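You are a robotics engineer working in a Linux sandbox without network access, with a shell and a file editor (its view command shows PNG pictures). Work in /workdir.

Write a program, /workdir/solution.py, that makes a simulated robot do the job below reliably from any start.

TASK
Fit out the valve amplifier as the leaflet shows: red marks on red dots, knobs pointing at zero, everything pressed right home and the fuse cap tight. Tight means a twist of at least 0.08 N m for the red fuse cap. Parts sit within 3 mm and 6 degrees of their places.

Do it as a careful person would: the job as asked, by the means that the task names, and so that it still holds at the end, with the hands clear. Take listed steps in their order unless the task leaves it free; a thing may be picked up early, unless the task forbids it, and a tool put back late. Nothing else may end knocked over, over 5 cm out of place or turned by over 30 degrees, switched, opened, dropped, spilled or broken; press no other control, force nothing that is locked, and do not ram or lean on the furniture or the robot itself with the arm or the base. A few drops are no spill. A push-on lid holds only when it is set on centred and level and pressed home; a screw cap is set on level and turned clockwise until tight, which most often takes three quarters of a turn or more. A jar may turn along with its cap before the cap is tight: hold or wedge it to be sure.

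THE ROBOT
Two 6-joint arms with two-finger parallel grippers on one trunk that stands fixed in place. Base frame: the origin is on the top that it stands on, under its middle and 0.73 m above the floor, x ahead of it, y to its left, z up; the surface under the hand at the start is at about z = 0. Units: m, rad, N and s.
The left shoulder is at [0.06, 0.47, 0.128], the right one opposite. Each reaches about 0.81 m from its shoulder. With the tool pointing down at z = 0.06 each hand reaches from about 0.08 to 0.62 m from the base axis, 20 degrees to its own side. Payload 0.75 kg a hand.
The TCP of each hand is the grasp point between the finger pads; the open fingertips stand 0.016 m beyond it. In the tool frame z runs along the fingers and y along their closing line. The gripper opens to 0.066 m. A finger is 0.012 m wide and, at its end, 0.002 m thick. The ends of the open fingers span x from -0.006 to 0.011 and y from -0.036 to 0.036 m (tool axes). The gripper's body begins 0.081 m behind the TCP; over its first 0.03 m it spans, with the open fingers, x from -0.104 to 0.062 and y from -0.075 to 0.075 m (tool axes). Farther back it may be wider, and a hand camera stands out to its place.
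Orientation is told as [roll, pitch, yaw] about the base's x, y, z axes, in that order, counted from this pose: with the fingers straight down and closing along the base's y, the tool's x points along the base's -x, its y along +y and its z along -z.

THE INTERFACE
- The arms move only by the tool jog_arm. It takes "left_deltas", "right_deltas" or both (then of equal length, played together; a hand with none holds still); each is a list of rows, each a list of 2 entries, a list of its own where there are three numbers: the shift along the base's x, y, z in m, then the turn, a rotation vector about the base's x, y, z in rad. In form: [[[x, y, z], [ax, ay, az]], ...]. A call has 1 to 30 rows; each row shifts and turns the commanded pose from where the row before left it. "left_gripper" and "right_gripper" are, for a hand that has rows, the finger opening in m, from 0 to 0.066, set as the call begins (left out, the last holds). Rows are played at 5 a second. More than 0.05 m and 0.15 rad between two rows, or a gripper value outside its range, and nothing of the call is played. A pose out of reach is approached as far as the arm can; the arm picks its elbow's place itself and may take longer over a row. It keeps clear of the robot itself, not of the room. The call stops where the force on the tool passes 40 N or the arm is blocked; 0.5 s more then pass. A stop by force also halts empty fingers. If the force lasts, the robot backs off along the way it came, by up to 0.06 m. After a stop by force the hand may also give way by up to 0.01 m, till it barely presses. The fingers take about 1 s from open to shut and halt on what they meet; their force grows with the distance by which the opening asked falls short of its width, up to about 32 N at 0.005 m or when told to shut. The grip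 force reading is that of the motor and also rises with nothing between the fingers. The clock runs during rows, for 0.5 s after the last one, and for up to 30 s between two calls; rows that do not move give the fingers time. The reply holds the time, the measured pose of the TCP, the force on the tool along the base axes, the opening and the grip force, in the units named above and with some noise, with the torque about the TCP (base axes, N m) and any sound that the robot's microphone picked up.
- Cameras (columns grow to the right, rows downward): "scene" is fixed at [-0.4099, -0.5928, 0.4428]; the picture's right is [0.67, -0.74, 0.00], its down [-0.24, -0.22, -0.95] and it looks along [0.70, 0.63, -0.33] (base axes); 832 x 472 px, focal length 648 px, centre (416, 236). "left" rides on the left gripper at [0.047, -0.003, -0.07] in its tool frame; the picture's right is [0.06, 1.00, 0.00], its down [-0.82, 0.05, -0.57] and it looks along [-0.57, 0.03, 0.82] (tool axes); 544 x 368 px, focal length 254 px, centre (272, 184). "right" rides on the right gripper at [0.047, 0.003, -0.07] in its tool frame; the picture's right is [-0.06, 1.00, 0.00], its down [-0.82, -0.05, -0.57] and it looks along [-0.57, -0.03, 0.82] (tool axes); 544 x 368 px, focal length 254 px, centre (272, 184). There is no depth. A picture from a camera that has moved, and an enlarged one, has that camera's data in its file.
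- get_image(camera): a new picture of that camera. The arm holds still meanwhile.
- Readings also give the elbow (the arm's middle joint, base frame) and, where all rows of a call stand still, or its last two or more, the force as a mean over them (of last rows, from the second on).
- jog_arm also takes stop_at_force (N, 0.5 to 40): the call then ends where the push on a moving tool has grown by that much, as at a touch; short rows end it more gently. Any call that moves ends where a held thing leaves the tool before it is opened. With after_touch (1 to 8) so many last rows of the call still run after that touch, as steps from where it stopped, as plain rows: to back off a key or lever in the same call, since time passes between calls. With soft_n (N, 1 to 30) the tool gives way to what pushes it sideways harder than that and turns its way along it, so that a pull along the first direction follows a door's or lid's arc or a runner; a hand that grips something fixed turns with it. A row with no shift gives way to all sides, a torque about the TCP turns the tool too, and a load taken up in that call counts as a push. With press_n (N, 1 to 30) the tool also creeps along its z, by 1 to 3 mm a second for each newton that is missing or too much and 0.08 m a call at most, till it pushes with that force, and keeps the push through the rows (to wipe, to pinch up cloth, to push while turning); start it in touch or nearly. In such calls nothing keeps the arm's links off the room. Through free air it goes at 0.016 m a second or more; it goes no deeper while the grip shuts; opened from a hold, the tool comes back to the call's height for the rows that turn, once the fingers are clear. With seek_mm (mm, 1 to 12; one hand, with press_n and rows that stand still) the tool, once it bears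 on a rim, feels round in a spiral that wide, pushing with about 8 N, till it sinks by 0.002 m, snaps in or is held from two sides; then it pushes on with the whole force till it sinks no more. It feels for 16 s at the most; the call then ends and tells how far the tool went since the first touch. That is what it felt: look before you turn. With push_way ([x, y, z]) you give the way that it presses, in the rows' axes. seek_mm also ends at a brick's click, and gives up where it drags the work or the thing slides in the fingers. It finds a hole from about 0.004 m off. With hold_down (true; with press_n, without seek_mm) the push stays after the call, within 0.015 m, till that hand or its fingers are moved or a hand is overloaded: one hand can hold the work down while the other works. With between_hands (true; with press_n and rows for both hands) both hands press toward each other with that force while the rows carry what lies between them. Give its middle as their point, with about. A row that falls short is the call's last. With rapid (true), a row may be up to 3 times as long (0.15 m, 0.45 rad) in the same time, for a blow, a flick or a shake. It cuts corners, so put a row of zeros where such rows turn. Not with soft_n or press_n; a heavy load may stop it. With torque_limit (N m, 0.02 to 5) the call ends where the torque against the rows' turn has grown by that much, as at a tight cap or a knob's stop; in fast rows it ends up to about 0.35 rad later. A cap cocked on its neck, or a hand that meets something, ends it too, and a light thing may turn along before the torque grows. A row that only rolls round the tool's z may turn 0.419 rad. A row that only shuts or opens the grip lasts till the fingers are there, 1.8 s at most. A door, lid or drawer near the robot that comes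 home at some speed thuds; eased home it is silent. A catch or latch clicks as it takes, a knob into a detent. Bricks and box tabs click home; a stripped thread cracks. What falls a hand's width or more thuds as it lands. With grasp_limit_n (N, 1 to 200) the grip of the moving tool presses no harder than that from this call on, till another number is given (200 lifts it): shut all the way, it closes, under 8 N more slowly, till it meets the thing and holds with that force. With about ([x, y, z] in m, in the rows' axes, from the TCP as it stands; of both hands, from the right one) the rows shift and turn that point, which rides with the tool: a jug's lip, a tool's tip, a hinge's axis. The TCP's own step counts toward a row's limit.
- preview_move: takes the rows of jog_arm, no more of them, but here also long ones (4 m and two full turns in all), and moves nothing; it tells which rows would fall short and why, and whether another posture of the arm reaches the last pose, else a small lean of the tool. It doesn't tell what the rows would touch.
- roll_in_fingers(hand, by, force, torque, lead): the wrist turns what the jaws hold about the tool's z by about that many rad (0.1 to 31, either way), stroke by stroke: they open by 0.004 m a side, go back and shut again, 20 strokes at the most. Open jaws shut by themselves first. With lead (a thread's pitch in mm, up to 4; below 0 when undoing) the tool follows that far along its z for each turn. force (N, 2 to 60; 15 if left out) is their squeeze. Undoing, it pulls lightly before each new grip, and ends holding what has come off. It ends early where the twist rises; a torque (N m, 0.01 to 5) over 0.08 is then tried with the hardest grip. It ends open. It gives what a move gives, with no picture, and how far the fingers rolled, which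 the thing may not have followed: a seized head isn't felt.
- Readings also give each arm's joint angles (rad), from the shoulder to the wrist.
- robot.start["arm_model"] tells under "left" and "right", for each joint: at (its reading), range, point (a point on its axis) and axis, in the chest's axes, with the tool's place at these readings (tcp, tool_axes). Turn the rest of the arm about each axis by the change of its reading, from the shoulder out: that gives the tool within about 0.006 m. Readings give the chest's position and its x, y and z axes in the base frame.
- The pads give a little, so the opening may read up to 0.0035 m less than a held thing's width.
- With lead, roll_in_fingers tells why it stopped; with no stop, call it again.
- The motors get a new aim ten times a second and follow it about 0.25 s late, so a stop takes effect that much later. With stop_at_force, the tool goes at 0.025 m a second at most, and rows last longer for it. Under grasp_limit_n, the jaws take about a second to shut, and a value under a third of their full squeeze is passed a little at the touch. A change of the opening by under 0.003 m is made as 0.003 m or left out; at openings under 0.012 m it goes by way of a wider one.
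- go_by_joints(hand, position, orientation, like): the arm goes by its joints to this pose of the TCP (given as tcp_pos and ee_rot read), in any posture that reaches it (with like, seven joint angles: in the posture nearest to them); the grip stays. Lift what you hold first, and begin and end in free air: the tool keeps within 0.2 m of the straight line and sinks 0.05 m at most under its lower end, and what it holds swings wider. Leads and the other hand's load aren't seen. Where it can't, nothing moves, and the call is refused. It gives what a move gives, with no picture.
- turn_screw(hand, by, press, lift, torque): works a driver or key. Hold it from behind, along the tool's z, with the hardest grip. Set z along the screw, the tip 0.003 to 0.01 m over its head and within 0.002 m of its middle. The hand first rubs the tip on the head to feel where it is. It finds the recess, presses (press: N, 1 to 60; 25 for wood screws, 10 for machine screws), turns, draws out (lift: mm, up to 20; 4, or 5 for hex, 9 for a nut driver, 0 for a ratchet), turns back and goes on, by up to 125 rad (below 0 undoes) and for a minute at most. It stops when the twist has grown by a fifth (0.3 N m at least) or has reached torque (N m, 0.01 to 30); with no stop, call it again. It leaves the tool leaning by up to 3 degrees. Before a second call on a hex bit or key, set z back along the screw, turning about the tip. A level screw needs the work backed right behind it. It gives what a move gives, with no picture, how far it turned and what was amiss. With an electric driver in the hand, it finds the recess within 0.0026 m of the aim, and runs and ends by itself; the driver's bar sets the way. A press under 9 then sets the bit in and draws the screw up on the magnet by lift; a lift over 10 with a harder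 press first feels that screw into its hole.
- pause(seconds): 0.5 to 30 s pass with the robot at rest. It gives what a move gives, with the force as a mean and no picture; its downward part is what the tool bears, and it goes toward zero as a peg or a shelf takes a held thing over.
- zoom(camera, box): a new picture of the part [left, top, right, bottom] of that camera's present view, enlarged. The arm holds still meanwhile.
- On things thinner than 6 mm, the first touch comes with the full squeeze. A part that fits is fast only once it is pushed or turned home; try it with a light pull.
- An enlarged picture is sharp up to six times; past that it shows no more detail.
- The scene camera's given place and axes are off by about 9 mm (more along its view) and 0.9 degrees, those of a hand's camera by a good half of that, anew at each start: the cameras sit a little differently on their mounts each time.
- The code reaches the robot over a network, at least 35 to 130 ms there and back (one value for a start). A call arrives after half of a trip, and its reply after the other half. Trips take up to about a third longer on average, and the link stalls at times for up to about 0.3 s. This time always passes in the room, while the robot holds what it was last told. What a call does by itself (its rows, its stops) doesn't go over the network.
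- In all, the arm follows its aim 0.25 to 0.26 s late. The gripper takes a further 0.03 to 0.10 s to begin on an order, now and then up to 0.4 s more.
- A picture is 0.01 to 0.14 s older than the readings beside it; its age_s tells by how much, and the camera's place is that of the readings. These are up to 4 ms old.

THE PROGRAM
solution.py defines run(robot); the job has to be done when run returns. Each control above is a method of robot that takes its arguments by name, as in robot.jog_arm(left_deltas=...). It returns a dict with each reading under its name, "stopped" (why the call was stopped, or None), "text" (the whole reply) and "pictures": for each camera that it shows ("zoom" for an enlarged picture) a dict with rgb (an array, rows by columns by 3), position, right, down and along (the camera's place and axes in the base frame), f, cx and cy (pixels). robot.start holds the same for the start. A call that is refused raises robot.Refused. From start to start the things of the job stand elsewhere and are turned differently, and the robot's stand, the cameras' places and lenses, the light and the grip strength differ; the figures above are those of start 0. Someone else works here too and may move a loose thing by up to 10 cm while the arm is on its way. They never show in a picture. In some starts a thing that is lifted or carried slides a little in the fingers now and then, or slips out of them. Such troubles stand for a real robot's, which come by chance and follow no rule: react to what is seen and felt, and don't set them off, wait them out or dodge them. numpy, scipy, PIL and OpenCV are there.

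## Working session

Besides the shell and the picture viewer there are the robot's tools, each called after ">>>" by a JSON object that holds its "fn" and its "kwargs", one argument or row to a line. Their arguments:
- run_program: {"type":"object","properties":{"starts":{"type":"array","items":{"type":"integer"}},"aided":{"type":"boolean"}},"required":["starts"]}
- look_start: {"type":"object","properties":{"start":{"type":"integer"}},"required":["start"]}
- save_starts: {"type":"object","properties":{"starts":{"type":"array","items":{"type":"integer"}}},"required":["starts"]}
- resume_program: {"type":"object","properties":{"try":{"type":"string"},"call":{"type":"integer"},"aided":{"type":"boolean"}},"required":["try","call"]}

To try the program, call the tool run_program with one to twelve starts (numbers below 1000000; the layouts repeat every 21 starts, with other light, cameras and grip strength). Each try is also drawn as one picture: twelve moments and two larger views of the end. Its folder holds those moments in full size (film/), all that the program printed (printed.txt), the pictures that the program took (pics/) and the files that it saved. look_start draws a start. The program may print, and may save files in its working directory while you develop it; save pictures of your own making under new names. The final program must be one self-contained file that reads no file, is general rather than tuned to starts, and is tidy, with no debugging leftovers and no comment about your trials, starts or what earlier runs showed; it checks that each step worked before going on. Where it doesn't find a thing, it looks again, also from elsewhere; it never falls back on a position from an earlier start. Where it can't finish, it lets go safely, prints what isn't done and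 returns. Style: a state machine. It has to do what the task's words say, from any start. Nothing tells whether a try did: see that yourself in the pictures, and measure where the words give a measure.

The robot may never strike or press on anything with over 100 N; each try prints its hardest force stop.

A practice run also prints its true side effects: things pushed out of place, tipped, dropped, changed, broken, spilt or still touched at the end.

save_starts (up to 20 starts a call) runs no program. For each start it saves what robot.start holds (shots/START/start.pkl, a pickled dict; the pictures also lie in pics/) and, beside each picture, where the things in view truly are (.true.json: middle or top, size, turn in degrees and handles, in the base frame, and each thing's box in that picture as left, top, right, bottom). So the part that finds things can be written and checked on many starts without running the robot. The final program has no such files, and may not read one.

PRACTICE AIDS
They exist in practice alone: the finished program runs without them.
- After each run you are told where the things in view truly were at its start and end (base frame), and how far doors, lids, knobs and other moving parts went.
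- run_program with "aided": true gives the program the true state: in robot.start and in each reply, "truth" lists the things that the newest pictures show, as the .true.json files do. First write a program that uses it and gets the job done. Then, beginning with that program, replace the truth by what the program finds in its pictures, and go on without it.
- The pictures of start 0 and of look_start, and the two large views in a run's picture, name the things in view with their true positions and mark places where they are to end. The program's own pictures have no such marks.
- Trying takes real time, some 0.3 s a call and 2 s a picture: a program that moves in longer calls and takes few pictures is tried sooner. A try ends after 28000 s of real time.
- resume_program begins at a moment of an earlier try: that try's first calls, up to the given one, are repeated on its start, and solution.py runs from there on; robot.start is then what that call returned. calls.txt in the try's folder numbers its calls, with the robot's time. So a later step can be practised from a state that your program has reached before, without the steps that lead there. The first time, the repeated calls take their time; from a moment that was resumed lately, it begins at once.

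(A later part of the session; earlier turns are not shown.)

```bash
cd /workdir && cat src/60_looking.py src/62_examining.py src/64_finding.py src/70_cell.py
```

```text
# ------------------------------------------------------------------------------------------------
# Where to look from, and finding out how the arms and cameras truly sit
# ------------------------------------------------------------------------------------------------

# Things are looked at this far above the picture's middle, where the fingers are not in the way.
SIGHT_LINE = turn("x", 23 * DEG)


def vantages(arm, target, distances, tilts, azimuths=circle(12), rolls=circle(12)):
    """Postures in reach that look at the target, with the distance, tilt and azimuth of each."""
    distance, tilt, azimuth, roll = grid(distances, tilts, azimuths, rolls)
    cameras = (shift(target) @ pointing(azimuth, tilt, roll) @ shift(-distance[:, None] * UP)
               @ inverse(SIGHT_LINE))
    joints = arm.solve(cameras @ inverse(arm.mount), margin=0.06)
    good = np.isfinite(joints[:, 0])
    return joints[good], distance[good], tilt[good], azimuth[good]


def in_sight(arm, joints, points):
    """For each posture, which points show in the picture beside the open fingers."""
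    local = moved(inverse(tool_pose(arm.side, joints) @ arm.mount), points)
    across, down = np.moveaxis(local[..., :2] / np.maximum(local[..., 2:], 1e-3), -1, 0)
    inside = (np.abs(across) < 0.98) & (np.abs(down) < 0.67)
    return inside & ((down < -0.24) | (np.abs(across - 0.04) < 0.26 + 0.3 * np.maximum(down, 0)))


def calibrate(arms, sightings, chassis):
    """Fits the joints' offsets and the cameras' mounts to sightings of the chassis.

    A sighting is a view and the camera's pose in the chassis frame. The chassis lies flat on the
    table and stays put from one sighting to the next, but for a jump when someone moves it.
    Returns how far each sighting disagrees, in mm.
    """
    mounts = [arm.given_mount for arm in arms]
    owners = np.array([arms.index(view.arm) for view, _ in sightings])
    motors = np.array([view.motors for view, _ in sightings])
    seen = inverse(np.array([camera for _, camera in sightings])) @ shift(UP * PLATE)
    level = shift(UP * PLATE)
    weights = np.array([1, 1, 1, 0.25, 0.25, 0.25]) / MM
    spread = np.tile([0.05, 0.02, 0.02, 0.06, 0.04, 0.06, 0.004, 0.004, 0.008, 0.012, 0.012, 0.012], len(arms))

    def plates(x):
        poses = np.empty_like(seen)
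        for index, (arm, own) in enumerate(zip(arms, x.reshape(-1, 12))):
            mine = owners == index
            poses[mine] = tool_pose(arm.side, motors[mine] + own[:6]) @ mounts[index] @ motion(own[6:]) @ seen[mine]
        return inverse(chassis @ level) @ poses

    def misses(x, scale):
        errors = numbers(plates(x)) * weights
        groups = [errors[:, 2:5]] + [(errors[step:] - errors[:-step])[:, [0, 1, 5]] / 2 for step in (1, 2, 3)]
        softened = [group / (1 + (group ** 2).sum(1, keepdims=True) / scale ** 2) ** 0.45 for group in groups]
        return np.concatenate([group.ravel() / 0.4 for group in softened] + [x / spread])

    x = np.zeros(12 * len(arms))
    for scale in (30, 8, 3, 1.5):
        x = least_squares(misses, x, x_scale=spread, args=(scale,), method="lm").x
    for arm, mount, own in zip(arms, mounts, x.reshape(-1, 12)):
        arm.offsets, arm.mount = own[:6], mount @ motion(own[6:])
    return length((numbers(plates(x)) * weights)[:, 2:5])
# ------------------------------------------------------------------------------------------------
# Fitting things at rest and things in a hand
# ------------------------------------------------------------------------------------------------

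GOOD_FIT, FAIR_FIT, PLAIN_FIT = 0.3, 0.35, 0.5


def upright(pose):
    return lean(pose) < 45 * DEG


def floor_under(thing):
    """The height below which a thing that stands in a block is hidden."""
    return thing.kind.stances[0].floor if upright(thing.pose) else -1.0


def fit_resting(views, thing, reaches, slack=0.01, marks=False):
    """Fits a thing that rests as before, up to about the slack from where it was."""
    shape = thing.kind.shape
    if upright(thing.pose):
        frame, tumble = on_table(*thing.middle[:2], heading(thing.pose), thing.middle[2]), (0.01, 0.01)
    else:
        frame = on_table(*thing.middle[:2], np.arctan2(thing.pose[1, 2], thing.pose[0, 2]), thing.middle[2])
        tumble = (0.15 if marks else 0.005, 0.015)
    spin = 0.2 if marks or not upright(thing.pose) or len(thing.kind.stances[0].turns) > 1 else 1e-4
    return fit_outlines(views, shape.pieces if marks else shape.body, thing.pose, frame,
                        [slack, slack, 1.2 * MM, *tumble, spin], reaches, floor_under(thing))


def find_near(views, kind, point, radius, stances=None, cell=2 * MM):
    """The best fit of a thing of that kind, resting in any way, within the radius of the point."""
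    steps = np.arange(-round(radius / cell), round(radius / cell) + 1) * cell
    shifts = plane(steps, steps, 0.0).reshape(-1, 3)
    fits = []
    for rest in stances or kind.stances:
        poses = on_table(point[0], point[1], rest.turns) @ rest.pose
        scores = sum(scan_outline(view, kind.shape.body, poses, shifts, cell, floor=rest.floor,
                                  spacing=max(1.5 * cell, kind.size / 30)) for view in views)
        best_pose, best_shift = np.unravel_index(scores.argmax(), scores.shape)
        guess = Thing(kind, shift(shifts[best_shift]) @ poses[best_pose])
        fits.append(fit_resting(views, guess, (2.5 * cell, 3 * MM, 1.5 * MM)))
    return max(fits, key=lambda fit: fit.score)


def mark_shown(fit, shape):
    """Whether the fit found the mark that tells a part's turn."""
    index = len(shape.body)
    return fit.support[index] > 0.45 and fit.amount[index] > 0.012


def fit_held(views, thing, grip, reaches, slack=1.0, floor=-1.0):
    """Fits a part that the fingers hold; it can slide and swing between the pads, and roll a little."""
    tool = thing.pose @ grip.pose
    centre, across = place(thing.pose, UP * grip.height), tool[:3, 1]
    frame = shift(centre)
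    frame[:3, 2] = thing.pose[:3, 2]
    frame[:3, 0] = unit(np.cross(across, frame[:3, 2]))
    frame[:3, 1] = np.cross(frame[:3, 2], frame[:3, 0])
    roll = 0.15 if thing.kind.shape.marks else 0.015
    doubt = [4 * MM * slack, 1.5 * MM, 5 * MM * slack, 0.015, thing.kind.swing * slack, roll]
    return fit_outlines(views, thing.kind.shape.pieces, thing.pose, frame, doubt, reaches, floor)
# ------------------------------------------------------------------------------------------------
# Finding things anywhere on the table: spots of the right colour and size, then fits of the shape
# ------------------------------------------------------------------------------------------------

MAP_CELL = 4 * MM
MAP_XS, MAP_YS = np.arange(-0.04, 0.66, MAP_CELL), np.arange(-0.54, 0.54, MAP_CELL)
# What there is to find, look-alikes together. The leaflet leans on a board at the table's far side.
INVENTORY = [(LEAFLET,), (GUARD,), (VALVE_BLOCK,), (FUSE_BLOCK,), (CAPACITOR,), (CAP,),
             (LARGE_KNOB, SMALL_KNOB), (SMALL_VALVE, SMALL_VALVE, LARGE_VALVE), (FUSE,)]
FAR_SIDE = np.array([[0.6, y, 0] for y in (0.05, -0.15, 0.25)])


def seen_from_above(view, height):
    """The view's log colours on a level map, less the table's, and where the map is seen."""
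    pixels = view.project(plane(MAP_XS, MAP_YS, height))
    logs, shown = sample(view.logs(1.2), pixels), view.shows_well(pixels)
    table = np.median(logs[shown], axis=0) if shown.any() else 0
    return (logs - table) * shown[..., None], np.float32(shown)


def likely_spots(views, look, radius, height, count):
    """The points at that height round which a patch of that radius has the look most."""
    total, weight = 0.0, 0.5
    for view in views:
        logs, shown = seen_from_above(view, height)
        channel = logs @ np.float32(LOOKS[look])
        (inner, cover), (outer, wide_cover) = ([cv2.GaussianBlur(image, (0, 0), share * radius / MAP_CELL)
                                                for image in (channel, shown)] for share in (0.6, 1.6))
        total = total + inner - cover * outer / (wide_cover + 1e-6)
        weight = weight + cover
    response = total / weight
    peaks = (response == cv2.dilate(response, np.ones((int(radius / MAP_CELL) * 2 + 3,) * 2))) & (response > 0.05)
    return plane(MAP_XS, MAP_YS, height)[peaks][np.argsort(-response[peaks])[:count]]


def best_views(views, thing):
    """The views that show most of a thing."""
    points = moved(thing.pose, thing.kind.balls[:, :3])
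    shares = np.array([view.shows_well(view.project(points)).mean() for view in views])
    ranks = shares - 0.3 * np.array([length(place(view.pose) - thing.middle) for view in views])
    count, least = (len(views), 0.02) if thing.kind is LEAFLET else (3, max(0.6 * shares.max(), 0.1))
    return [views[index] for index in np.argsort(-ranks)[:count] if shares[index] > least]


def candidates(views, bare_views, kind, things):
    """Yields fits of a kind of thing wherever there may be one: in a block, or at a likely spot."""
    guesses = []
    for rest in kind.stances:
        if rest.floor > 0:
            guesses += [(0, hole, rest, 4 * MM, views) for hole in holes_for(kind, things)]
        else:
            height = place(rest.pose, kind.shape.middle)[2]
            spots = FAR_SIDE if kind is LEAFLET else likely_spots(bare_views, *kind.spot, height, 4 if kind.size > 0.15 else 9)
            guesses += [(rank, spot, rest, 0.008 + kind.size / 4, bare_views) for rank, spot in enumerate(spots)]
    for _, point, rest, radius, usable in sorted(guesses, key=lambda guess: guess[0]):
        near = best_views(usable, Thing(kind, on_table(*point[:2], 0) @ rest.pose))
        if near:
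            yield find_near(near, kind, point, radius, [rest], max(2.5 * MM, radius / 12))


def identify(views, bare_views, kinds, things):
    """Finds one thing for each of some kinds that may look alike, each at a place of its own."""
    places, options = [], {}
    for kind in dict.fromkeys(kinds):
        for fit in candidates(views, bare_views, kind, things):
            middle = Thing(kind, fit.pose).middle
            index = next((i for i, other in enumerate(places) if length(other - middle) < kind.size / 3), len(places))
            places += [middle] * (index == len(places))
            options[kind, index] = max(options.get((kind, index), fit), fit, key=lambda option: option.score)
            if len(kinds) == 1 and fit.score > PLAIN_FIT:
                break
    fits = [[options.get((kind, index), Fit(None)) for index in range(len(places))] for kind in kinds]
    scores = np.reshape([[fit.score for fit in row] for row in fits], (len(kinds), len(places)))
    trace("identify", kinds=kinds, scores=scores, places=places)
    return [Thing(kinds[row], fits[row][column].pose) for row, column in zip(*linear_sum_assignment(scores, True))
            if scores[row, column] > FAIR_FIT]


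def find_clutter(views):
    """Boxes round what stands out from the table in all views; what is broad is taken to be tall."""
    maps = [seen_from_above(view, 0.008) for view in views]
    strange = np.min([np.where(shown > 0, np.abs(logs).max(-1), np.inf) for logs, shown in maps], 0)
    occupied, solids = np.uint8(np.isfinite(strange) & (strange > 0.5)), []
    for breadth, height in ((0.012, 0.035), (0.06, 0.15)):
        disc = cv2.getStructuringElement(cv2.MORPH_ELLIPSE, (round(breadth / MAP_CELL),) * 2)
        patches = cv2.morphologyEx(occupied, cv2.MORPH_OPEN, disc, borderValue=0)
        for contour in cv2.findContours(patches, cv2.RETR_EXTERNAL, cv2.CHAIN_APPROX_SIMPLE)[0]:
            middle, sides, angle = cv2.minAreaRect(contour)
            x, y = np.array([MAP_XS[0], MAP_YS[0]]) + MAP_CELL * np.array(middle)
            solids.append(Solid(on_table(x, y, angle * DEG), (*(MAP_CELL * (np.array(sides) + 1) / 2), height)))
    return solids


def take_stock(views, known):
    """The things that the views show beside the known ones, and boxes round whatever else is there."""
    things, bare_views = list(known), views
    for group in INVENTORY:
        kinds = list(group)
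        for thing in known:
            if thing.kind in kinds:
                kinds.remove(thing.kind)
        found = identify(views, bare_views, kinds, things) if kinds else []
        bare_views = [view.without([solid.corners for thing in found for solid in thing.solids]) for view in bare_views]
        things += found
    return things, find_clutter(bare_views)
# ------------------------------------------------------------------------------------------------
# The work cell: both arms and what is known about the things round them
# ------------------------------------------------------------------------------------------------

UNSURVEYED = [box([-0.1, -0.7, 0], [0.8, 0.7, 0.15]), box([0.52, -0.25, 0], [0.8, 0.36, 0.27])]


class Cell:
    """With unrest above zero, choices stray from the cheapest, so that a new try differs from the last."""

    def __init__(self, robot):
        self.link = Link(robot)
        self.arms = [Arm(self.link, name) for name in SIDES]
        self.chassis = None
        self.things = []
        self.clutter = UNSURVEYED
        self.random = np.random.default_rng(0)
        self.unrest = 0.0

    def varied(self, costs):
        return costs + self.unrest * self.random.random(np.shape(costs))

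    def other(self, arm):
        return self.arms[1 - self.arms.index(arm)]

    def nearest(self, point):
        return min(self.arms, key=lambda arm: length(point - shoulder_of(arm.side)))

    @property
    def holder(self):
        return next((arm for arm in self.arms if arm.held), None)

    @property
    def fitted(self):
        return [thing for thing in self.things if thing.home is not None]

    def loose(self, kind):
        return [thing for thing in self.things if thing.kind is kind and thing.home is None]

    def set_chassis(self, pose):
        self.chassis = flattened(pose)
        for thing in self.fitted:
            thing.pose = self.chassis @ thing.home

    # Free space

    def furniture(self, but=None):
        """The solids that stand on the table."""
        held = [arm.held for arm in self.arms]
        solids = [solid for thing in self.things if thing is not but and thing not in held for solid in thing.solids]
        if self.chassis is not None:
            solids += [solid.at(self.chassis) for solid in CHASSIS_SOLIDS]
        return [*solids, *ROBOT_BODY, *WORK_LIMITS, *self.clutter]

    def solids(self, arm):
        other = self.other(arm)
        carried = other.carried().solids if other.held else []
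        return [TABLE, *self.furniture(), *arm_solids(other, other.joints), *carried]

    def room(self, arm):
        """How far the arm and its load are from everything else."""
        return arm_clearance(arm, arm.joints[None], self.solids(arm), arm.gap, arm.load)[0]

    def go(self, arm, goal, gap=None, more=()):
        """Takes the arm through free space to the goal joints."""
        width = arm.gap if gap is None else max(gap, arm.gap)
        for path, pace in routes(arm, goal, [*self.solids(arm), *more], width, arm.load, self.random):
            if arm.can_follow(path):
                return arm.follow(path, min(pace, 0.7 if arm.held else 1.0), gap)
        arm.refused.append(goal)
        raise NoWay(f"no free way for the {arm.name} arm")

    def go_to_best(self, arm, postures, costs, more=(), margin=0.025):
        """Goes to the cheapest free posture that there is a way to; returns its index."""
        order = np.argsort(self.varied(costs))
        gap = None if arm.held else WIDE_OPEN
        solids = [*self.solids(arm), *more]
        free = (index for batch in np.array_split(order, len(order) // 60 + 1)
                for index in batch[arm_clearance(arm, postures[batch], solids, gap or arm.gap, arm.load) > margin])
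        for index in itertools.islice((index for index in free if arm.leeway(postures[index]) > 0), 5):
            try:
                self.go(arm, postures[index], gap)
                return index
            except NoWay:
                continue
        raise NoWay(f"no free posture for the {arm.name} arm")

    def park(self, arm):
        rest = np.array([0.15 * -arm.side, -0.6, 1.85, 0, 1.7, 0]) + arm.offsets
        if np.abs(arm.joints - rest)[:3].max() > 0.1:
            self.go(arm, rest)

    # Looking round

    def sees(self, arm, joints, points, but=None, more=()):
        """For each posture, which of the points show in the picture with nothing in front of them."""
        eyes, which = np.unique(place(tool_pose(arm.side, joints) @ arm.mount).round(3), axis=0, return_inverse=True)
        steps = np.geomspace(0.008, 0.2, 18)[:, None]
        rays = points[:, None] + unit(eyes[:, None] - points)[:, :, None] * steps
        clear = clearance(rays, np.zeros(len(steps)), [*self.furniture(but), *more]) > 0
        return clear[which.ravel()] & in_sight(arm, joints, points)

    def find_chassis(self, arm, doubt):
        """Looks where the chassis was, then over the middle of the table, till it shows."""
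        places = [(0.34, 0.0), (0.42, 0.05), (0.25, 0.0), (0.34, 0.15), (0.34, -0.15)]
        for x, y in places if self.chassis is None else [self.chassis[:2, 3], *places]:
            joints, _, tilt, _ = vantages(arm, [x, y, PLATE], [0.36], DEG * np.array([10, 20, 30]))
            area = plane(x + np.linspace(-0.15, 0.15, 5), y + np.linspace(-0.2, 0.2, 5), PLATE).reshape(-1, 3)
            costs = 0.1 * travel(arm.joints, joints) + tilt - 3 * in_sight(arm, joints, area).mean(1)
            self.go_to_best(arm, joints, costs, UNSURVEYED)
            chassis, seen = search_chassis(arm.look(), doubt, self.chassis)
            if len(seen) >= 6:
                chassis, seen = search_chassis(arm.look(moved(chassis, SPOT_PLACES), 0.02), doubt, chassis)
            trace("chassis", count=len(seen), chassis=chassis, arm=arm)
            if len(seen) >= 14:
                return self.set_chassis(chassis)
        raise Setback("the chassis is nowhere to be seen")

    def sight_chassis(self, arm, wanted=9):
        """Sightings of the chassis from postures as unlike each other as can be."""
        joints, *_ = vantages(arm, place(self.chassis, [-0.035, 0, PLATE]), [0.25, 0.31, 0.38],
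                              DEG * np.array([8, 20, 32, 42]), circle(16), circle(16))
        shown = in_sight(arm, joints, moved(self.chassis, SPOT_PLACES)).mean(1)
        sightings, visited = [], [arm.joints]
        for _ in range(2 * wanted):
            novelty = np.min([length((joints - other) * [3, 2, 2, 2, 2, 0.5]) for other in visited], 0)
            costs = 0.15 * travel(arm.joints, joints) - novelty + 6 * np.maximum(0.85 - shown, 0)
            visited.append(joints[self.go_to_best(arm, joints, costs)])
            view = arm.look(moved(self.chassis, SPOT_PLACES), 0.045)
            found, seen = search_chassis(view, UNCALIBRATED)
            if len(seen) >= 20:
                sightings.append((view, inverse(found) @ view.pose))
                self.set_chassis(found)
            if len(sightings) == wanted:
                return sightings
        raise Setback(f"the {arm.name} camera saw the chassis too seldom")

    def calibrate(self):
        sightings = []
        for arm in self.arms:
            self.park(self.other(arm))
            self.find_chassis(arm, UNCALIBRATED)
            sightings += self.sight_chassis(arm)
        errors = calibrate(self.arms, sightings, self.chassis)
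        trace("calibrated", errors=errors.round(1))
        if np.percentile(errors, 75) > 2.0:
            raise Setback("the sightings of the chassis disagree")
        view, camera = sightings[-1]
        arm = view.arm
        self.set_chassis(tool_pose(arm.side, view.motors + arm.offsets) @ arm.mount @ inverse(camera))

    def overviews(self, arm):
        """Views that together cover the arm's half of the table, with all that is known left out."""
        cells = plane(np.arange(0.0, 0.58, 0.03), arm.side * np.arange(-0.06, 0.5, 0.03), 0.02).reshape(-1, 3)
        cells = cells[np.min([solid.distance(cells) for solid in ROBOT_BODY], 0) > 0]
        targets = plane([0.08, 0.2, 0.32, 0.44, 0.52], arm.side * np.array([0.05, 0.2, 0.35]), 0.0).reshape(-1, 3)
        targets[:, :2] += min(self.unrest, 0.04) * self.random.normal(size=(len(targets), 2))
        joints = np.vstack([vantages(arm, target, [0.36], DEG * np.array([5, 18, 30]), circle(6))[0] for target in targets])
        sight = place(tool_pose(arm.side, joints) @ arm.mount)[:, None] - cells
        covers = in_sight(arm, joints, cells) & (unit(sight)[..., 2] > np.cos(42 * DEG))
        other = self.other(arm)
        known = [*ROBOT_BODY, *(solid.at(self.chassis) for solid in CHASSIS_SOLIDS), *arm_solids(other, other.joints)]
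        need, views = np.ones(len(cells)), []
        while (need == 1).mean() > 0.02 and len(views) < 8:
            index = self.go_to_best(arm, joints, 3 * travel(arm.joints, joints) - covers @ need)
            parts = self.fitted + [hand.carried() for hand in self.arms if hand.held]
            views.append(arm.look().without([solid.corners for solid in known + [s for part in parts for s in part.solids]]))
            need[covers[index]] *= 0.15
        return views

    def survey(self):
        """Finds anew all that is loose on the table."""
        self.clutter, views = UNSURVEYED, []
        for arm in self.arms:
            self.park(self.other(arm))
            views += self.overviews(arm)
        self.things, self.clutter = take_stock(views, self.fitted + [arm.held for arm in self.arms if arm.held])
        trace("survey", views=views, cell=self)
```

```bash
cd /workdir && cat src/74_planning.py src/80_handling.py src/84_inserting.py
```

```text
# ------------------------------------------------------------------------------------------------
# Planning a part's way home. Where no one grip suits both ends, the part is set down on the way
# (a valve in the block, anything else on the table) and taken again, by either hand.
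# ------------------------------------------------------------------------------------------------

LEG_COST = 1.5


def hold_costs(cell, arm, thing, places, grips, rise):
    """How ill each grip suits the thing at each place: places by grips, infinite where it can't be done.

    The hand has to be able to come and go along its fingers, and to lift the thing by the rise.
    """
    at = places[:, None] @ np.array([grip.pose for grip in grips])
    costs = np.full(at.shape[:2], np.inf)
    rows, columns = np.nonzero(np.isfinite(arm.solve(at, 0.03)[..., 0]))
    at = at[rows, columns]
    joints = arm.solve(np.array([at, shift(UP * rise) @ at, at @ shift(-UP * STAND_OFF)]), 0.03)
    fine = np.ptp(joints, axis=0).max(-1) < 0.9
    gaps = np.array([grip.gap for grip in grips])[columns]
    for gap in np.unique(gaps):
        some = fine & (gaps == gap)
        room = arm_clearance(arm, joints[:, some], cell.furniture(thing), gap).min(0)
        over_table = arm_clearance(arm, joints[0, some], [TABLE], gap)
        leeway = arm.leeway(joints[:, some]).min(0)
        awkward = np.maximum(1 - leeway / 0.25, 0) ** 2 + np.maximum(1 - room / 0.012, 0) * 1.5
        costs[rows[some], columns[some]] = np.where((room > 1.5 * MM) & (over_table > 0.5 * MM), awkward, np.inf)
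    return costs + [grip.cost for grip in grips]


def fitting_costs(cell, arm, thing, step, grips):
    """As hold_costs, at the step's homes. It helps if the hand's own camera sees the red mark."""
    poses = np.array([grip.pose for grip in grips])
    costs = 0.5 * np.array([grip.cost for grip in grips])
    if thing.kind in PLUG_INS:
        costs += 0.25 * (1 + unit(place(poses, CAMERA_ON_TOOL)[:, :2])[:, 1])
    if thing.kind is CAP:
        costs += np.where(poses[:, 2, 2] > -np.cos(5 * DEG), np.inf, 0)
    rise = thing.kind.depth + thing.kind.headroom
    return costs + hold_costs(cell, arm, thing, cell.chassis @ step.homes, grips, rise)


def resting_places(cell, thing):
    """The poses in which the thing can be set down."""
    others = [other.middle for other in cell.things if other is not thing and other.kind.holds]
    holes = [hole for hole in holes_for(thing.kind, cell.things)
             if all(length((hole - middle)[:2]) > 0.03 for middle in others)]
    if thing.kind in PLUG_INS:
        return np.array([shift(hole) @ turn("z", yaw) @ shift([0, -MM, 0]) for hole in holes for yaw in circle(24)])
    if thing.kind is FUSE:
        return np.array([on_table(*hole[:2], yaw, 5 * MM) for hole in holes for yaw in circle(12)])
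    x, y, yaw = grid(np.arange(0.11, 0.52, 0.03), np.arange(-0.33, 0.34, 0.03), circle(12))
    poses = on_table(x, y, yaw) @ thing.kind.stances[0].pose
    free = clearance(*placed_balls(poses, thing.kind.balls), cell.furniture(thing)) > 0.022
    return poses[cell.random.permutation(np.flatnonzero(free))[:400]]


def cheapest(grips, costs, count):
    return [grips[index] for index in np.argsort(costs)[:count] if np.isfinite(costs[index])]


class Plan:
    """The places where a part could be set down, and what it costs to get it home from each."""

    def __init__(self, cell, thing, step):
        self.cell, self.thing, self.step = cell, thing, step
        self.rests = resting_places(cell, thing).reshape(-1, 4, 4)
        self.remaining = None

    def costs_from_rests(self):
        if self.remaining is None:
            grips = grips_for(Thing(self.thing.kind, np.eye(4)))
            tables, endings = [], []
            for arm in self.cell.arms:
                costs = fitting_costs(self.cell, arm, self.thing, self.step, grips).min(0)
                useful = cheapest(grips, costs, 30) + cheapest(grips, [grip.cost for grip in grips], 72)[::6]
                tables.append(hold_costs(self.cell, arm, self.thing, self.rests, useful, STAND_OFF))
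                endings.append(fitting_costs(self.cell, arm, self.thing, self.step, useful).min(0))
            table, ending = np.hstack(tables), np.concatenate(endings)
            for _ in range(2):
                self.remaining = LEG_COST + (table + ending).min(1)
                ending = np.minimum(ending, (table + self.remaining[:, None]).min(0, initial=np.inf))
        return self.remaining

    def endings(self, arm, grips, by_way_of_rests):
        """For each grip, the cost of going on to each home, and then to each resting place."""
        costs = fitting_costs(self.cell, arm, self.thing, self.step, grips)
        if not by_way_of_rests:
            return costs
        via = hold_costs(self.cell, arm, self.thing, self.rests, grips, STAND_OFF) + self.costs_from_rests()[:, None]
        return np.vstack([costs, via])

    def choose_grip(self):
        """The arm and the grip with which to take the part from where it rests."""
        grips, options = grips_for(self.thing), []
        for by_way_of_rests in (False, True):
            for arm in self.cell.arms:
                first = hold_costs(self.cell, arm, self.thing, self.thing.pose[None], grips, STAND_OFF)[0]
                first = self.cell.varied(first)
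                order = np.argsort(first)[:min(np.isfinite(first).sum(), 60 if by_way_of_rests else len(grips))]
                if len(order):
                    total = first[order] + self.endings(arm, [grips[index] for index in order], by_way_of_rests).min(0)
                    options.append((total.min(), arm, grips[order[total.argmin()]]))
            cost, arm, grip = min(options, key=lambda option: option[0], default=(np.inf, None, None))
            if cost < LEG_COST + 0.3:
                break
        if not np.isfinite(cost):
            raise Setback(f"no hand can take the {self.thing.kind.name} from where it is")
        trace("grip", cost=cost, arm=arm, grip=grip)
        return arm, grip

    def choose_place(self, arm):
        """Where the held part is to go: its home in the chassis frame and None, or None and a resting pose."""
        costs = self.endings(arm, [arm.grip], self.remaining is not None)[:, 0]
        if not np.isfinite(costs.min()):
            costs = self.endings(arm, [arm.grip], True)[:, 0]
        if not np.isfinite(costs.min()):
            raise Setback(f"there is no place for the {self.thing.kind.name} as it is held")
        index = costs.argmin() - len(self.step.turns)
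        trace("place", cost=costs.min(), index=index)
        return (self.step.homes[index], None) if index < 0 else (None, self.rests[index])
# ------------------------------------------------------------------------------------------------
# Looking closely, taking and setting down
# ------------------------------------------------------------------------------------------------

def close_look(cell, arm, thing, margin=0.02):
    """A picture enlarged round a thing at rest."""
    corners = moved(thing.pose, np.vstack([solid.balls()[:, :3] for solid in thing.kind.solids]))
    view = arm.look(corners, margin)
    return view.without(arm.carried().bodies) if arm.held else view


def go_and_look(cell, arm, thing, tilts, liking=None):
    """Looks at a thing from close by; liking rates the directions (from the thing) to look from."""
    distance = max(0.2, 2.0 * length(np.ptp(thing.kind.shape.corners, axis=0)))
    joints, far, tilt, azimuth = vantages(arm, thing.middle, distance * np.array([1, 1.3]), DEG * np.array(tilts))
    if not len(joints):
        raise Setback(f"the {arm.name} camera cannot get at the {thing.kind.name}")
    points = moved(thing.pose, thing.kind.balls[:, :3])
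    points = points[points[:, 2] > floor_under(thing)][::max(1, len(points) // 12)]
    costs = 0.12 * travel(arm.joints, joints) + far - 2 * cell.sees(arm, joints, points, thing).mean(1)
    costs += tilt if liking is None else -liking(-pointing(azimuth, tilt, 0)[:, :3, 2])
    cell.go_to_best(arm, joints, costs)
    return close_look(cell, arm, thing, 0.03)


def locate(cell, arm, thing):
    """Finds the thing's pose from above; returns the view."""
    tall = upright(thing.pose) and thing.kind in (*PLUG_INS, FUSE)
    view = go_and_look(cell, arm, thing, (45, 55) if tall else (5, 20, 35, 50))
    fit = find_near([view], thing.kind, thing.middle, 0.016)
    trace("locate", view=view, thing=thing, fit=fit)
    if fit.score < GOOD_FIT:
        raise Missing(thing)
    thing.pose = fit.pose
    return view


def find_mark(cell, arm, thing, view):
    """Finds how a part is turned about its axis, from as many sides as it takes."""
    shape, views = thing.kind.shape, [view]
    facing = place(thing.pose @ turn("z", circle(36)), [0, -1, 0]) - place(thing.pose)
    unseen = np.ones(len(facing))
    for _ in range(4):
        turned = Thing(thing.kind, best_turn(views, shape, thing.pose, floor_under(thing)))
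        fit = fit_resting(views, turned, (2 * MM, 1.2 * MM), marks=True)
        trace("mark", view=views[-1], thing=thing, fit=fit)
        if mark_shown(fit, shape):
            thing.pose = fit.pose
            return True
        unseen *= np.where(facing @ unit(place(views[-1].pose) - thing.middle) > 0.4, 0.2, 1.0)
        views.append(go_and_look(cell, arm, thing, (20, 35, 50, 60),
                                 lambda ways: 4 * (ways @ facing.T > 0.45) @ unseen / unseen.sum()))
    return False


def take(cell, arm, thing, grip):
    """Takes hold of a thing at rest, after a last look from just before it, and lifts it."""
    cell.park(cell.other(arm))
    for _ in range(3):
        cell.go(arm, arm.reach(thing.pose @ grip.pose @ shift(-UP * STAND_OFF)), WIDE_OPEN)
        view = close_look(cell, arm, thing, 0.012)
        fit = fit_resting([view], thing, (5 * MM, 3 * MM, 1.5 * MM), 4 * MM)
        trace("last look", view=view, thing=thing, fit=fit)
        if fit.score < GOOD_FIT:
            raise Missing(thing)
        strayed, thing.pose = length(place(fit.pose) - place(thing.pose)), fit.pose
        if strayed < 6 * MM:
            break
    target = thing.pose @ grip.pose
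    onward = target[:3, 2]
    arm.line(shift(-onward * 0.025) @ target, gap=grip.gap)
    arm.line(target, 0.15)
    arm.settle(target, onward, tolerance=1.2 * MM, tries=2)
    arm.set_gap(0.0)
    trace("closed", arm=arm, thing=thing, grip=grip, target=target)
    if not grip.width - 6 * MM < arm.opening < grip.width + 3 * MM:
        arm.set_gap(grip.gap)
        raise Missing(thing)
    arm.held, arm.grip = thing, copy.copy(grip)
    arm.grip.pose = inverse(thing.pose) @ arm.tool
    arm.back_off(UP)
    check_hold(arm)


def check_hold(arm):
    """Finds with the hand's own camera how the part sits in the fingers."""
    thing = arm.carried()
    if arm.has_lost_hold():
        raise Setback(f"the {thing.kind.name} slipped out of the fingers")
    view = arm.look(moved(thing.pose, thing.kind.balls[:, :3]), 0.01)
    fit = fit_held([view], thing, arm.grip, (2.5 * MM, 1.5 * MM, MM), slack=0.1)
    slid = fit_held([view], thing, arm.grip, (5 * MM, 3 * MM, 1.5 * MM, MM))
    trace("slid", score=slid.score, kept=fit.score)
    if slid.score > fit.score + 0.08:
        fit = slid
    trace("held", view=view, thing=thing, fit=fit, arm=arm)
    if fit.score >= GOOD_FIT:
        arm.grip.pose = inverse(fit.pose) @ arm.tool


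def let_go(arm):
    """Opens the fingers and draws them back."""
    arm.carried()
    arm.held = None
    arm.set_gap(arm.grip.gap)
    arm.back_off(-arm.tool[:3, 2])


def follow_block(cell, arm, rest):
    """The resting pose, corrected by a look at the block that it is in, if any."""
    for block in cell.loose(VALVE_BLOCK) + cell.loose(FUSE_BLOCK):
        if block.solids[0].distance(place(rest)) < 2 * MM:
            view = close_look(cell, arm, block, 0.012)
            fit = fit_resting([view], block, (5 * MM, 3 * MM, 1.5 * MM), 4 * MM)
            trace("block", view=view, thing=block, fit=fit)
            if fit.score < GOOD_FIT:
                raise Missing(block)
            rest, block.pose = flattened(fit.pose) @ inverse(flattened(block.pose)) @ rest, fit.pose
    return rest


def set_down(cell, arm, rest):
    """Sets the held part down in a resting pose."""
    thing = arm.held
    cell.park(cell.other(arm))
    cell.go(arm, arm.reach(shift(UP * STAND_OFF) @ rest @ arm.grip.pose))
    check_hold(arm)
    rest = follow_block(cell, arm, rest)
    sunk = max(thing.kind.stances[0].floor - moved(rest, thing.kind.shape.corners)[:, 2].min(), 0)
    foot = place(inverse(arm.grip.pose), UP * thing.kind.shape.corners[:, 2].min())
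    above = shift(UP * (sunk + 5 * MM)) @ rest @ arm.grip.pose
    arm.line(above, 0.15)
    arm.settle(above, -UP, foot)
    trace("above rest", arm=arm, thing=thing, rest=rest)
    height = arm.push(shift(-UP * 5 * MM) @ rest @ arm.grip.pose, -UP, foot, lambda _: 4.0) - 5 * MM
    arm.relax(-UP)
    if height > 4 * MM:
        raise Setback(f"the {thing.kind.name} met something {height / MM:.0f} mm above its resting place")
    let_go(arm)
    thing.pose = rest
# ------------------------------------------------------------------------------------------------
# Fitting a part to the chassis. One hand holds it, and both cameras see it with the chassis.
# ------------------------------------------------------------------------------------------------

HOVER = 4 * MM
RIM_FORCE = 12.0
# Where to aim, beside the middle of its place, each time that a part has stopped on the rim.
NUDGES = 1.4 * MM * np.array([[0, 0, 0], [0, 0, 0], [1, 0, 0], [-1, 0, 0], [0, 1, 0], [0, -1, 0]])


class Insertion:
    """The chassis pose here is the one that suits the holding arm, with what is left of its errors."""

    def __init__(self, cell, arm, home):
        self.cell, self.arm, self.home = cell, arm, home
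        self.watcher, self.thing, self.kind = cell.other(arm), arm.held, arm.held.kind
        self.chassis = cell.chassis
        self.tip = UP * self.kind.shape.corners[:, 2].min()
        self.snaps = cell.link.snaps
        self.tries = self.looks = self.presses = 0

    @property
    def snapped(self):
        return self.cell.link.snaps > self.snaps

    @property
    def down(self):
        return -self.chassis[:3, 2]

    @property
    def floor(self):
        """The height below which the part is hidden in the chassis."""
        return place(self.chassis @ self.home)[2] + (self.kind.depth if self.kind is FUSE else -MM)

    @property
    def foot(self):
        """The part's lowest point in the tool's frame."""
        return place(inverse(self.arm.grip.pose), self.tip)

    def tool_at(self, height):
        return self.chassis @ shift(UP * height + NUDGES[self.tries]) @ self.home @ self.arm.grip.pose

    def is_in(self, height):
        return height < 0.75 * self.kind.depth

    # Looking

    def watch(self):
        """Brings the other camera to where it sees the part's place, clear of the holding hand's way."""
        cell, arm = self.cell, self.arm
        tools = np.array([self.tool_at(self.kind.depth), self.tool_at(0), self.tool_at(0) @ shift(-UP * STAND_OFF)])
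        stops = [arm_solids(arm, joints) for joints in (*arm.reach(tools), arm.joints)]
        home = self.chassis @ self.home
        points = moved(home, self.kind.balls[:, :3] * [1, 1, 0] + UP * (self.kind.depth + HOVER))
        points = np.unique(points.round(3), axis=0)
        joints, far, tilt, azimuth = vantages(self.watcher, place(home, UP * 0.02), [0.2, 0.25, 0.31, 0.38, 0.45],
                                              DEG * np.array([35, 45, 55, 65]), circle(24), circle(8))
        part = cell.sees(self.watcher, joints, points, self.thing, stops[0]).mean(1)
        marks = cell.sees(self.watcher, joints, moved(self.chassis, SPOT_PLACES[::2] + UP * 2 * MM), more=stops[0]).mean(1)
        front = np.cos(azimuth - heading(home) - np.pi / 2) * (self.kind in PLUG_INS)
        own_sight = unit(place(home) - place(tools[0], CAMERA_ON_TOOL))
        alike = np.maximum(pointing(azimuth, tilt, 0)[:, :3, 2] @ own_sight - 0.65, 0)
        costs = 3 * far + 1.5 * np.abs(tilt - 55 * DEG) + 5 * alike - 3 * part - 1.5 * marks - 0.3 * front
        cell.go_to_best(self.watcher, joints, costs + 0.05 * travel(self.watcher.joints, joints), sum(stops, []))

    def registered_view(self, arm):
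        """A view of the part and its place, and the chassis as that camera sees it, or None."""
        near = SPOT_PLACES[np.argsort(length(SPOT_PLACES - place(self.home)))[:26]]
        points = np.vstack([moved(self.chassis, [*near, place(self.home)]), moved(self.thing.pose, self.kind.balls[:, :3])])
        view = arm.look(points, 0.008)
        if arm is self.watcher:
            fingers = finger_corners(self.arm.tool, self.arm.opening)
            ranges = [length(corners[:4].mean(0) - place(view.pose)) for corners in fingers]
            view.blot([corners for corners, far in zip(fingers, ranges) if far < min(ranges) + 0.7 * self.arm.opening])
        bare = view.without([body for thing in {self.thing, *self.cell.fitted} for body in thing.bodies])
        chassis, seen = track_chassis(bare, self.chassis, CALIBRATED)
        trace("marks", count=len(seen), arm=arm)
        if len(seen) < 7:
            return view, None
        if self.kind in (FUSE, CAP):
            holder = chassis @ shift([*FUSE_HOLDER, PLATE])
            doubt = [2 * MM, 2 * MM, 0.5 * MM, 1e-4, 1e-4, 1e-4]
            fit = fit_outlines([bare], HOLDER_SHAPE.body, holder, holder, doubt, (3 * MM, 1.5 * MM))
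            trace("holder", view=bare, fit=fit, thing=Thing(Kind("holder", HOLDER_SHAPE, [], [], ()), holder))
            if fit.score >= FAIR_FIT:
                chassis = fit.pose @ inverse(holder) @ chassis
        return view, chassis

    def look(self):
        """Finds the chassis anew. Returns the two views, and whether the holding hand's shows it."""
        (own, own_chassis), (side, side_chassis) = map(self.registered_view, (self.arm, self.watcher))
        if own_chassis is None and side_chassis is None:
            raise Setback("the chassis is not where it was")
        self.chassis = side_chassis if own_chassis is None else own_chassis
        self.cell.set_chassis(self.chassis)
        if side_chassis is None:
            return [own], True
        return [own, side.taken_from(self.chassis @ inverse(side_chassis) @ side.pose)], own_chassis is not None

    def measure(self, reaches=(3 * MM, 1.5 * MM, MM)):
        """Finds the held part and the chassis anew; returns the part's pose in the frame of its home."""
        if self.arm.has_lost_hold():
            raise Setback(f"the {self.kind.name} slipped out of the fingers")
        self.arm.carried()
        views, linked = self.look()
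        fit = fit_held(views if linked else views[:1], self.thing, self.arm.grip, reaches, floor=self.floor)
        if not linked:
            # The part itself links the two cameras: one sees it in the hand, the other over the chassis.
            beside = fit_outlines(views[1:], self.kind.shape.pieces, fit.pose, fit.pose,
                                  [3 * MM, 3 * MM, 1.5 * MM, 0.006, 0.006, 0.01], (5 * MM, 3 * MM, 1.5 * MM, MM), self.floor)
            trace("beside", view=views[1], thing=self.thing, fit=beside)
            self.chassis = fit.pose @ inverse(beside.pose) @ self.chassis
            fit.score = min(fit.score, beside.score)
        error = inverse(self.chassis @ self.home) @ fit.pose
        trace("measure", views=views, thing=self.thing, fit=fit, error=error, arm=self.arm, chassis=self.chassis, linked=linked)
        if fit.score < 0.8 * GOOD_FIT:
            raise Setback(f"the {self.kind.name} does not show where the fingers should hold it")
        self.thing.pose = fit.pose
        self.arm.grip.pose = inverse(fit.pose) @ self.arm.tool
        return error

    def inspect(self):
        """The pose of the released part in the frame of its home, or None if it does not show there."""
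        views, linked = self.look()
        home = self.chassis @ self.home
        views = views if linked else views[1:]
        doubt = [1.5 * MM, 1.5 * MM, 5 * MM, 0.02, 0.02, 0.1 if self.kind.shape.marks else 0.005]
        fit = max((fit_outlines(views, self.kind.shape.pieces, home, home, doubt, (3 * MM, 1.5 * MM, MM), self.floor,
                                shift(UP * height) @ home) for height in np.arange(0, self.kind.depth, 4 * MM)),
                  key=lambda fit: fit.score)
        trace("inspect", views=views, thing=self.thing, fit=fit, error=inverse(home) @ fit.pose, chassis=self.chassis, linked=linked)
        return inverse(home) @ fit.pose if fit.score >= 0.8 * GOOD_FIT else None

    # Moving

    def arrive(self):
        """Brings the part high over its place, then down to where it is seen well."""
        cell, arm = self.cell, self.arm
        cell.park(self.watcher)
        low = self.kind.depth + self.kind.headroom
        hovers = np.array([self.tool_at(height) for height in np.linspace(low, max(low, 0.11), 9)])
        joints = arm.solve(hovers, 0.02)
        steady = np.cumprod(np.abs(np.diff(joints, axis=0)).max(1) < 0.25).sum()
        cell.go(arm, arm.reach(hovers[steady]))
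        check_hold(arm)
        self.watch()
        self.look()
        arm.line(self.tool_at(low), 0.2)
        self.measure((5 * MM, 3 * MM, 1.5 * MM))
        arm.line(self.tool_at(low - 5 * MM), 0.15)

    def align(self):
        """Brings the part's tip just over its place."""
        height = self.kind.depth + HOVER
        for _ in range(4):
            self.arm.line(self.tool_at(height), 0.12)
            self.arm.settle(self.tool_at(height), self.down, self.foot)
            error = self.measure()
            miss = length((place(self.home @ error, self.tip) - place(self.home) - NUDGES[self.tries])[:2])
            if miss < 0.9 * MM and lean(error) < 1.5 * DEG and abs(heading(error)) < 2 * DEG:
                return
        if miss > 2 * MM or lean(error) > 4 * DEG:
            raise Setback(f"the {self.kind.name} does not come to rest over its place")

    def press(self):
        """Pushes the part in, gently as long as it may be on the rim; returns whether it went in."""
        def allowed(left):
            return self.kind.push if self.is_in(left + self.kind.stop) else min(self.kind.push, RIM_FORCE)

        left = self.arm.push(self.tool_at(self.kind.stop), self.down, self.foot, allowed)
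        self.arm.relax(self.down)
        if self.snapped or not self.is_in(left + self.kind.stop):
            return self.snapped
        error = self.measure((5 * MM, 3 * MM, 1.5 * MM, MM))
        return self.is_in(error[2, 3]) and length(place(error, self.tip)[:2]) < 2.5 * MM and lean(error) < 10 * DEG

    def lift(self):
        """Draws the part up again for another try."""
        self.arm.back_off(-self.down, self.kind.depth + HOVER)
        self.tries = (self.tries + 1) % len(NUDGES)
        if self.tries == 0:
            raise Setback(f"the {self.kind.name} does not go into its place")
        self.measure((5 * MM, 3 * MM, 1.5 * MM))

    def press_home(self, height):
        """Presses with the fingertips on the top of the released part, which stands that high."""
        cell, home, presses = self.cell, self.chassis @ self.home, presses_for(self.kind)
        costs = np.array([hold_costs(cell, arm, self.thing, home[None], presses, 0.02)[0] + (arm is self.watcher)
                          + 0.3 * travel(arm.joints, np.nan_to_num(arm.solve(home @ [press.pose for press in presses])))
                          for arm in cell.arms])
        if not np.isfinite(costs.min()):
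            raise Setback(f"no hand can press on the {self.kind.name}")
        which, index = np.unravel_index(cell.varied(costs).argmin(), costs.shape)
        arm, press = cell.arms[which], presses[index]
        cell.park(cell.other(arm))
        cell.go(arm, arm.reach(shift(UP * (height + 0.02)) @ home @ press.pose), press.gap)
        above, fingertips = shift(UP * (height + HOVER)) @ home @ press.pose, FINGERTIP.mean(0)
        arm.line(above, 0.12)
        arm.settle(above, self.down, fingertips)
        arm.push(shift(-UP * 5 * MM) @ home @ press.pose, self.down, fingertips, lambda _: MOST_FORCE)
        arm.relax(self.down)
        arm.back_off(UP)
        arm.set_gap(WIDE_OPEN)
        self.presses += 1
```

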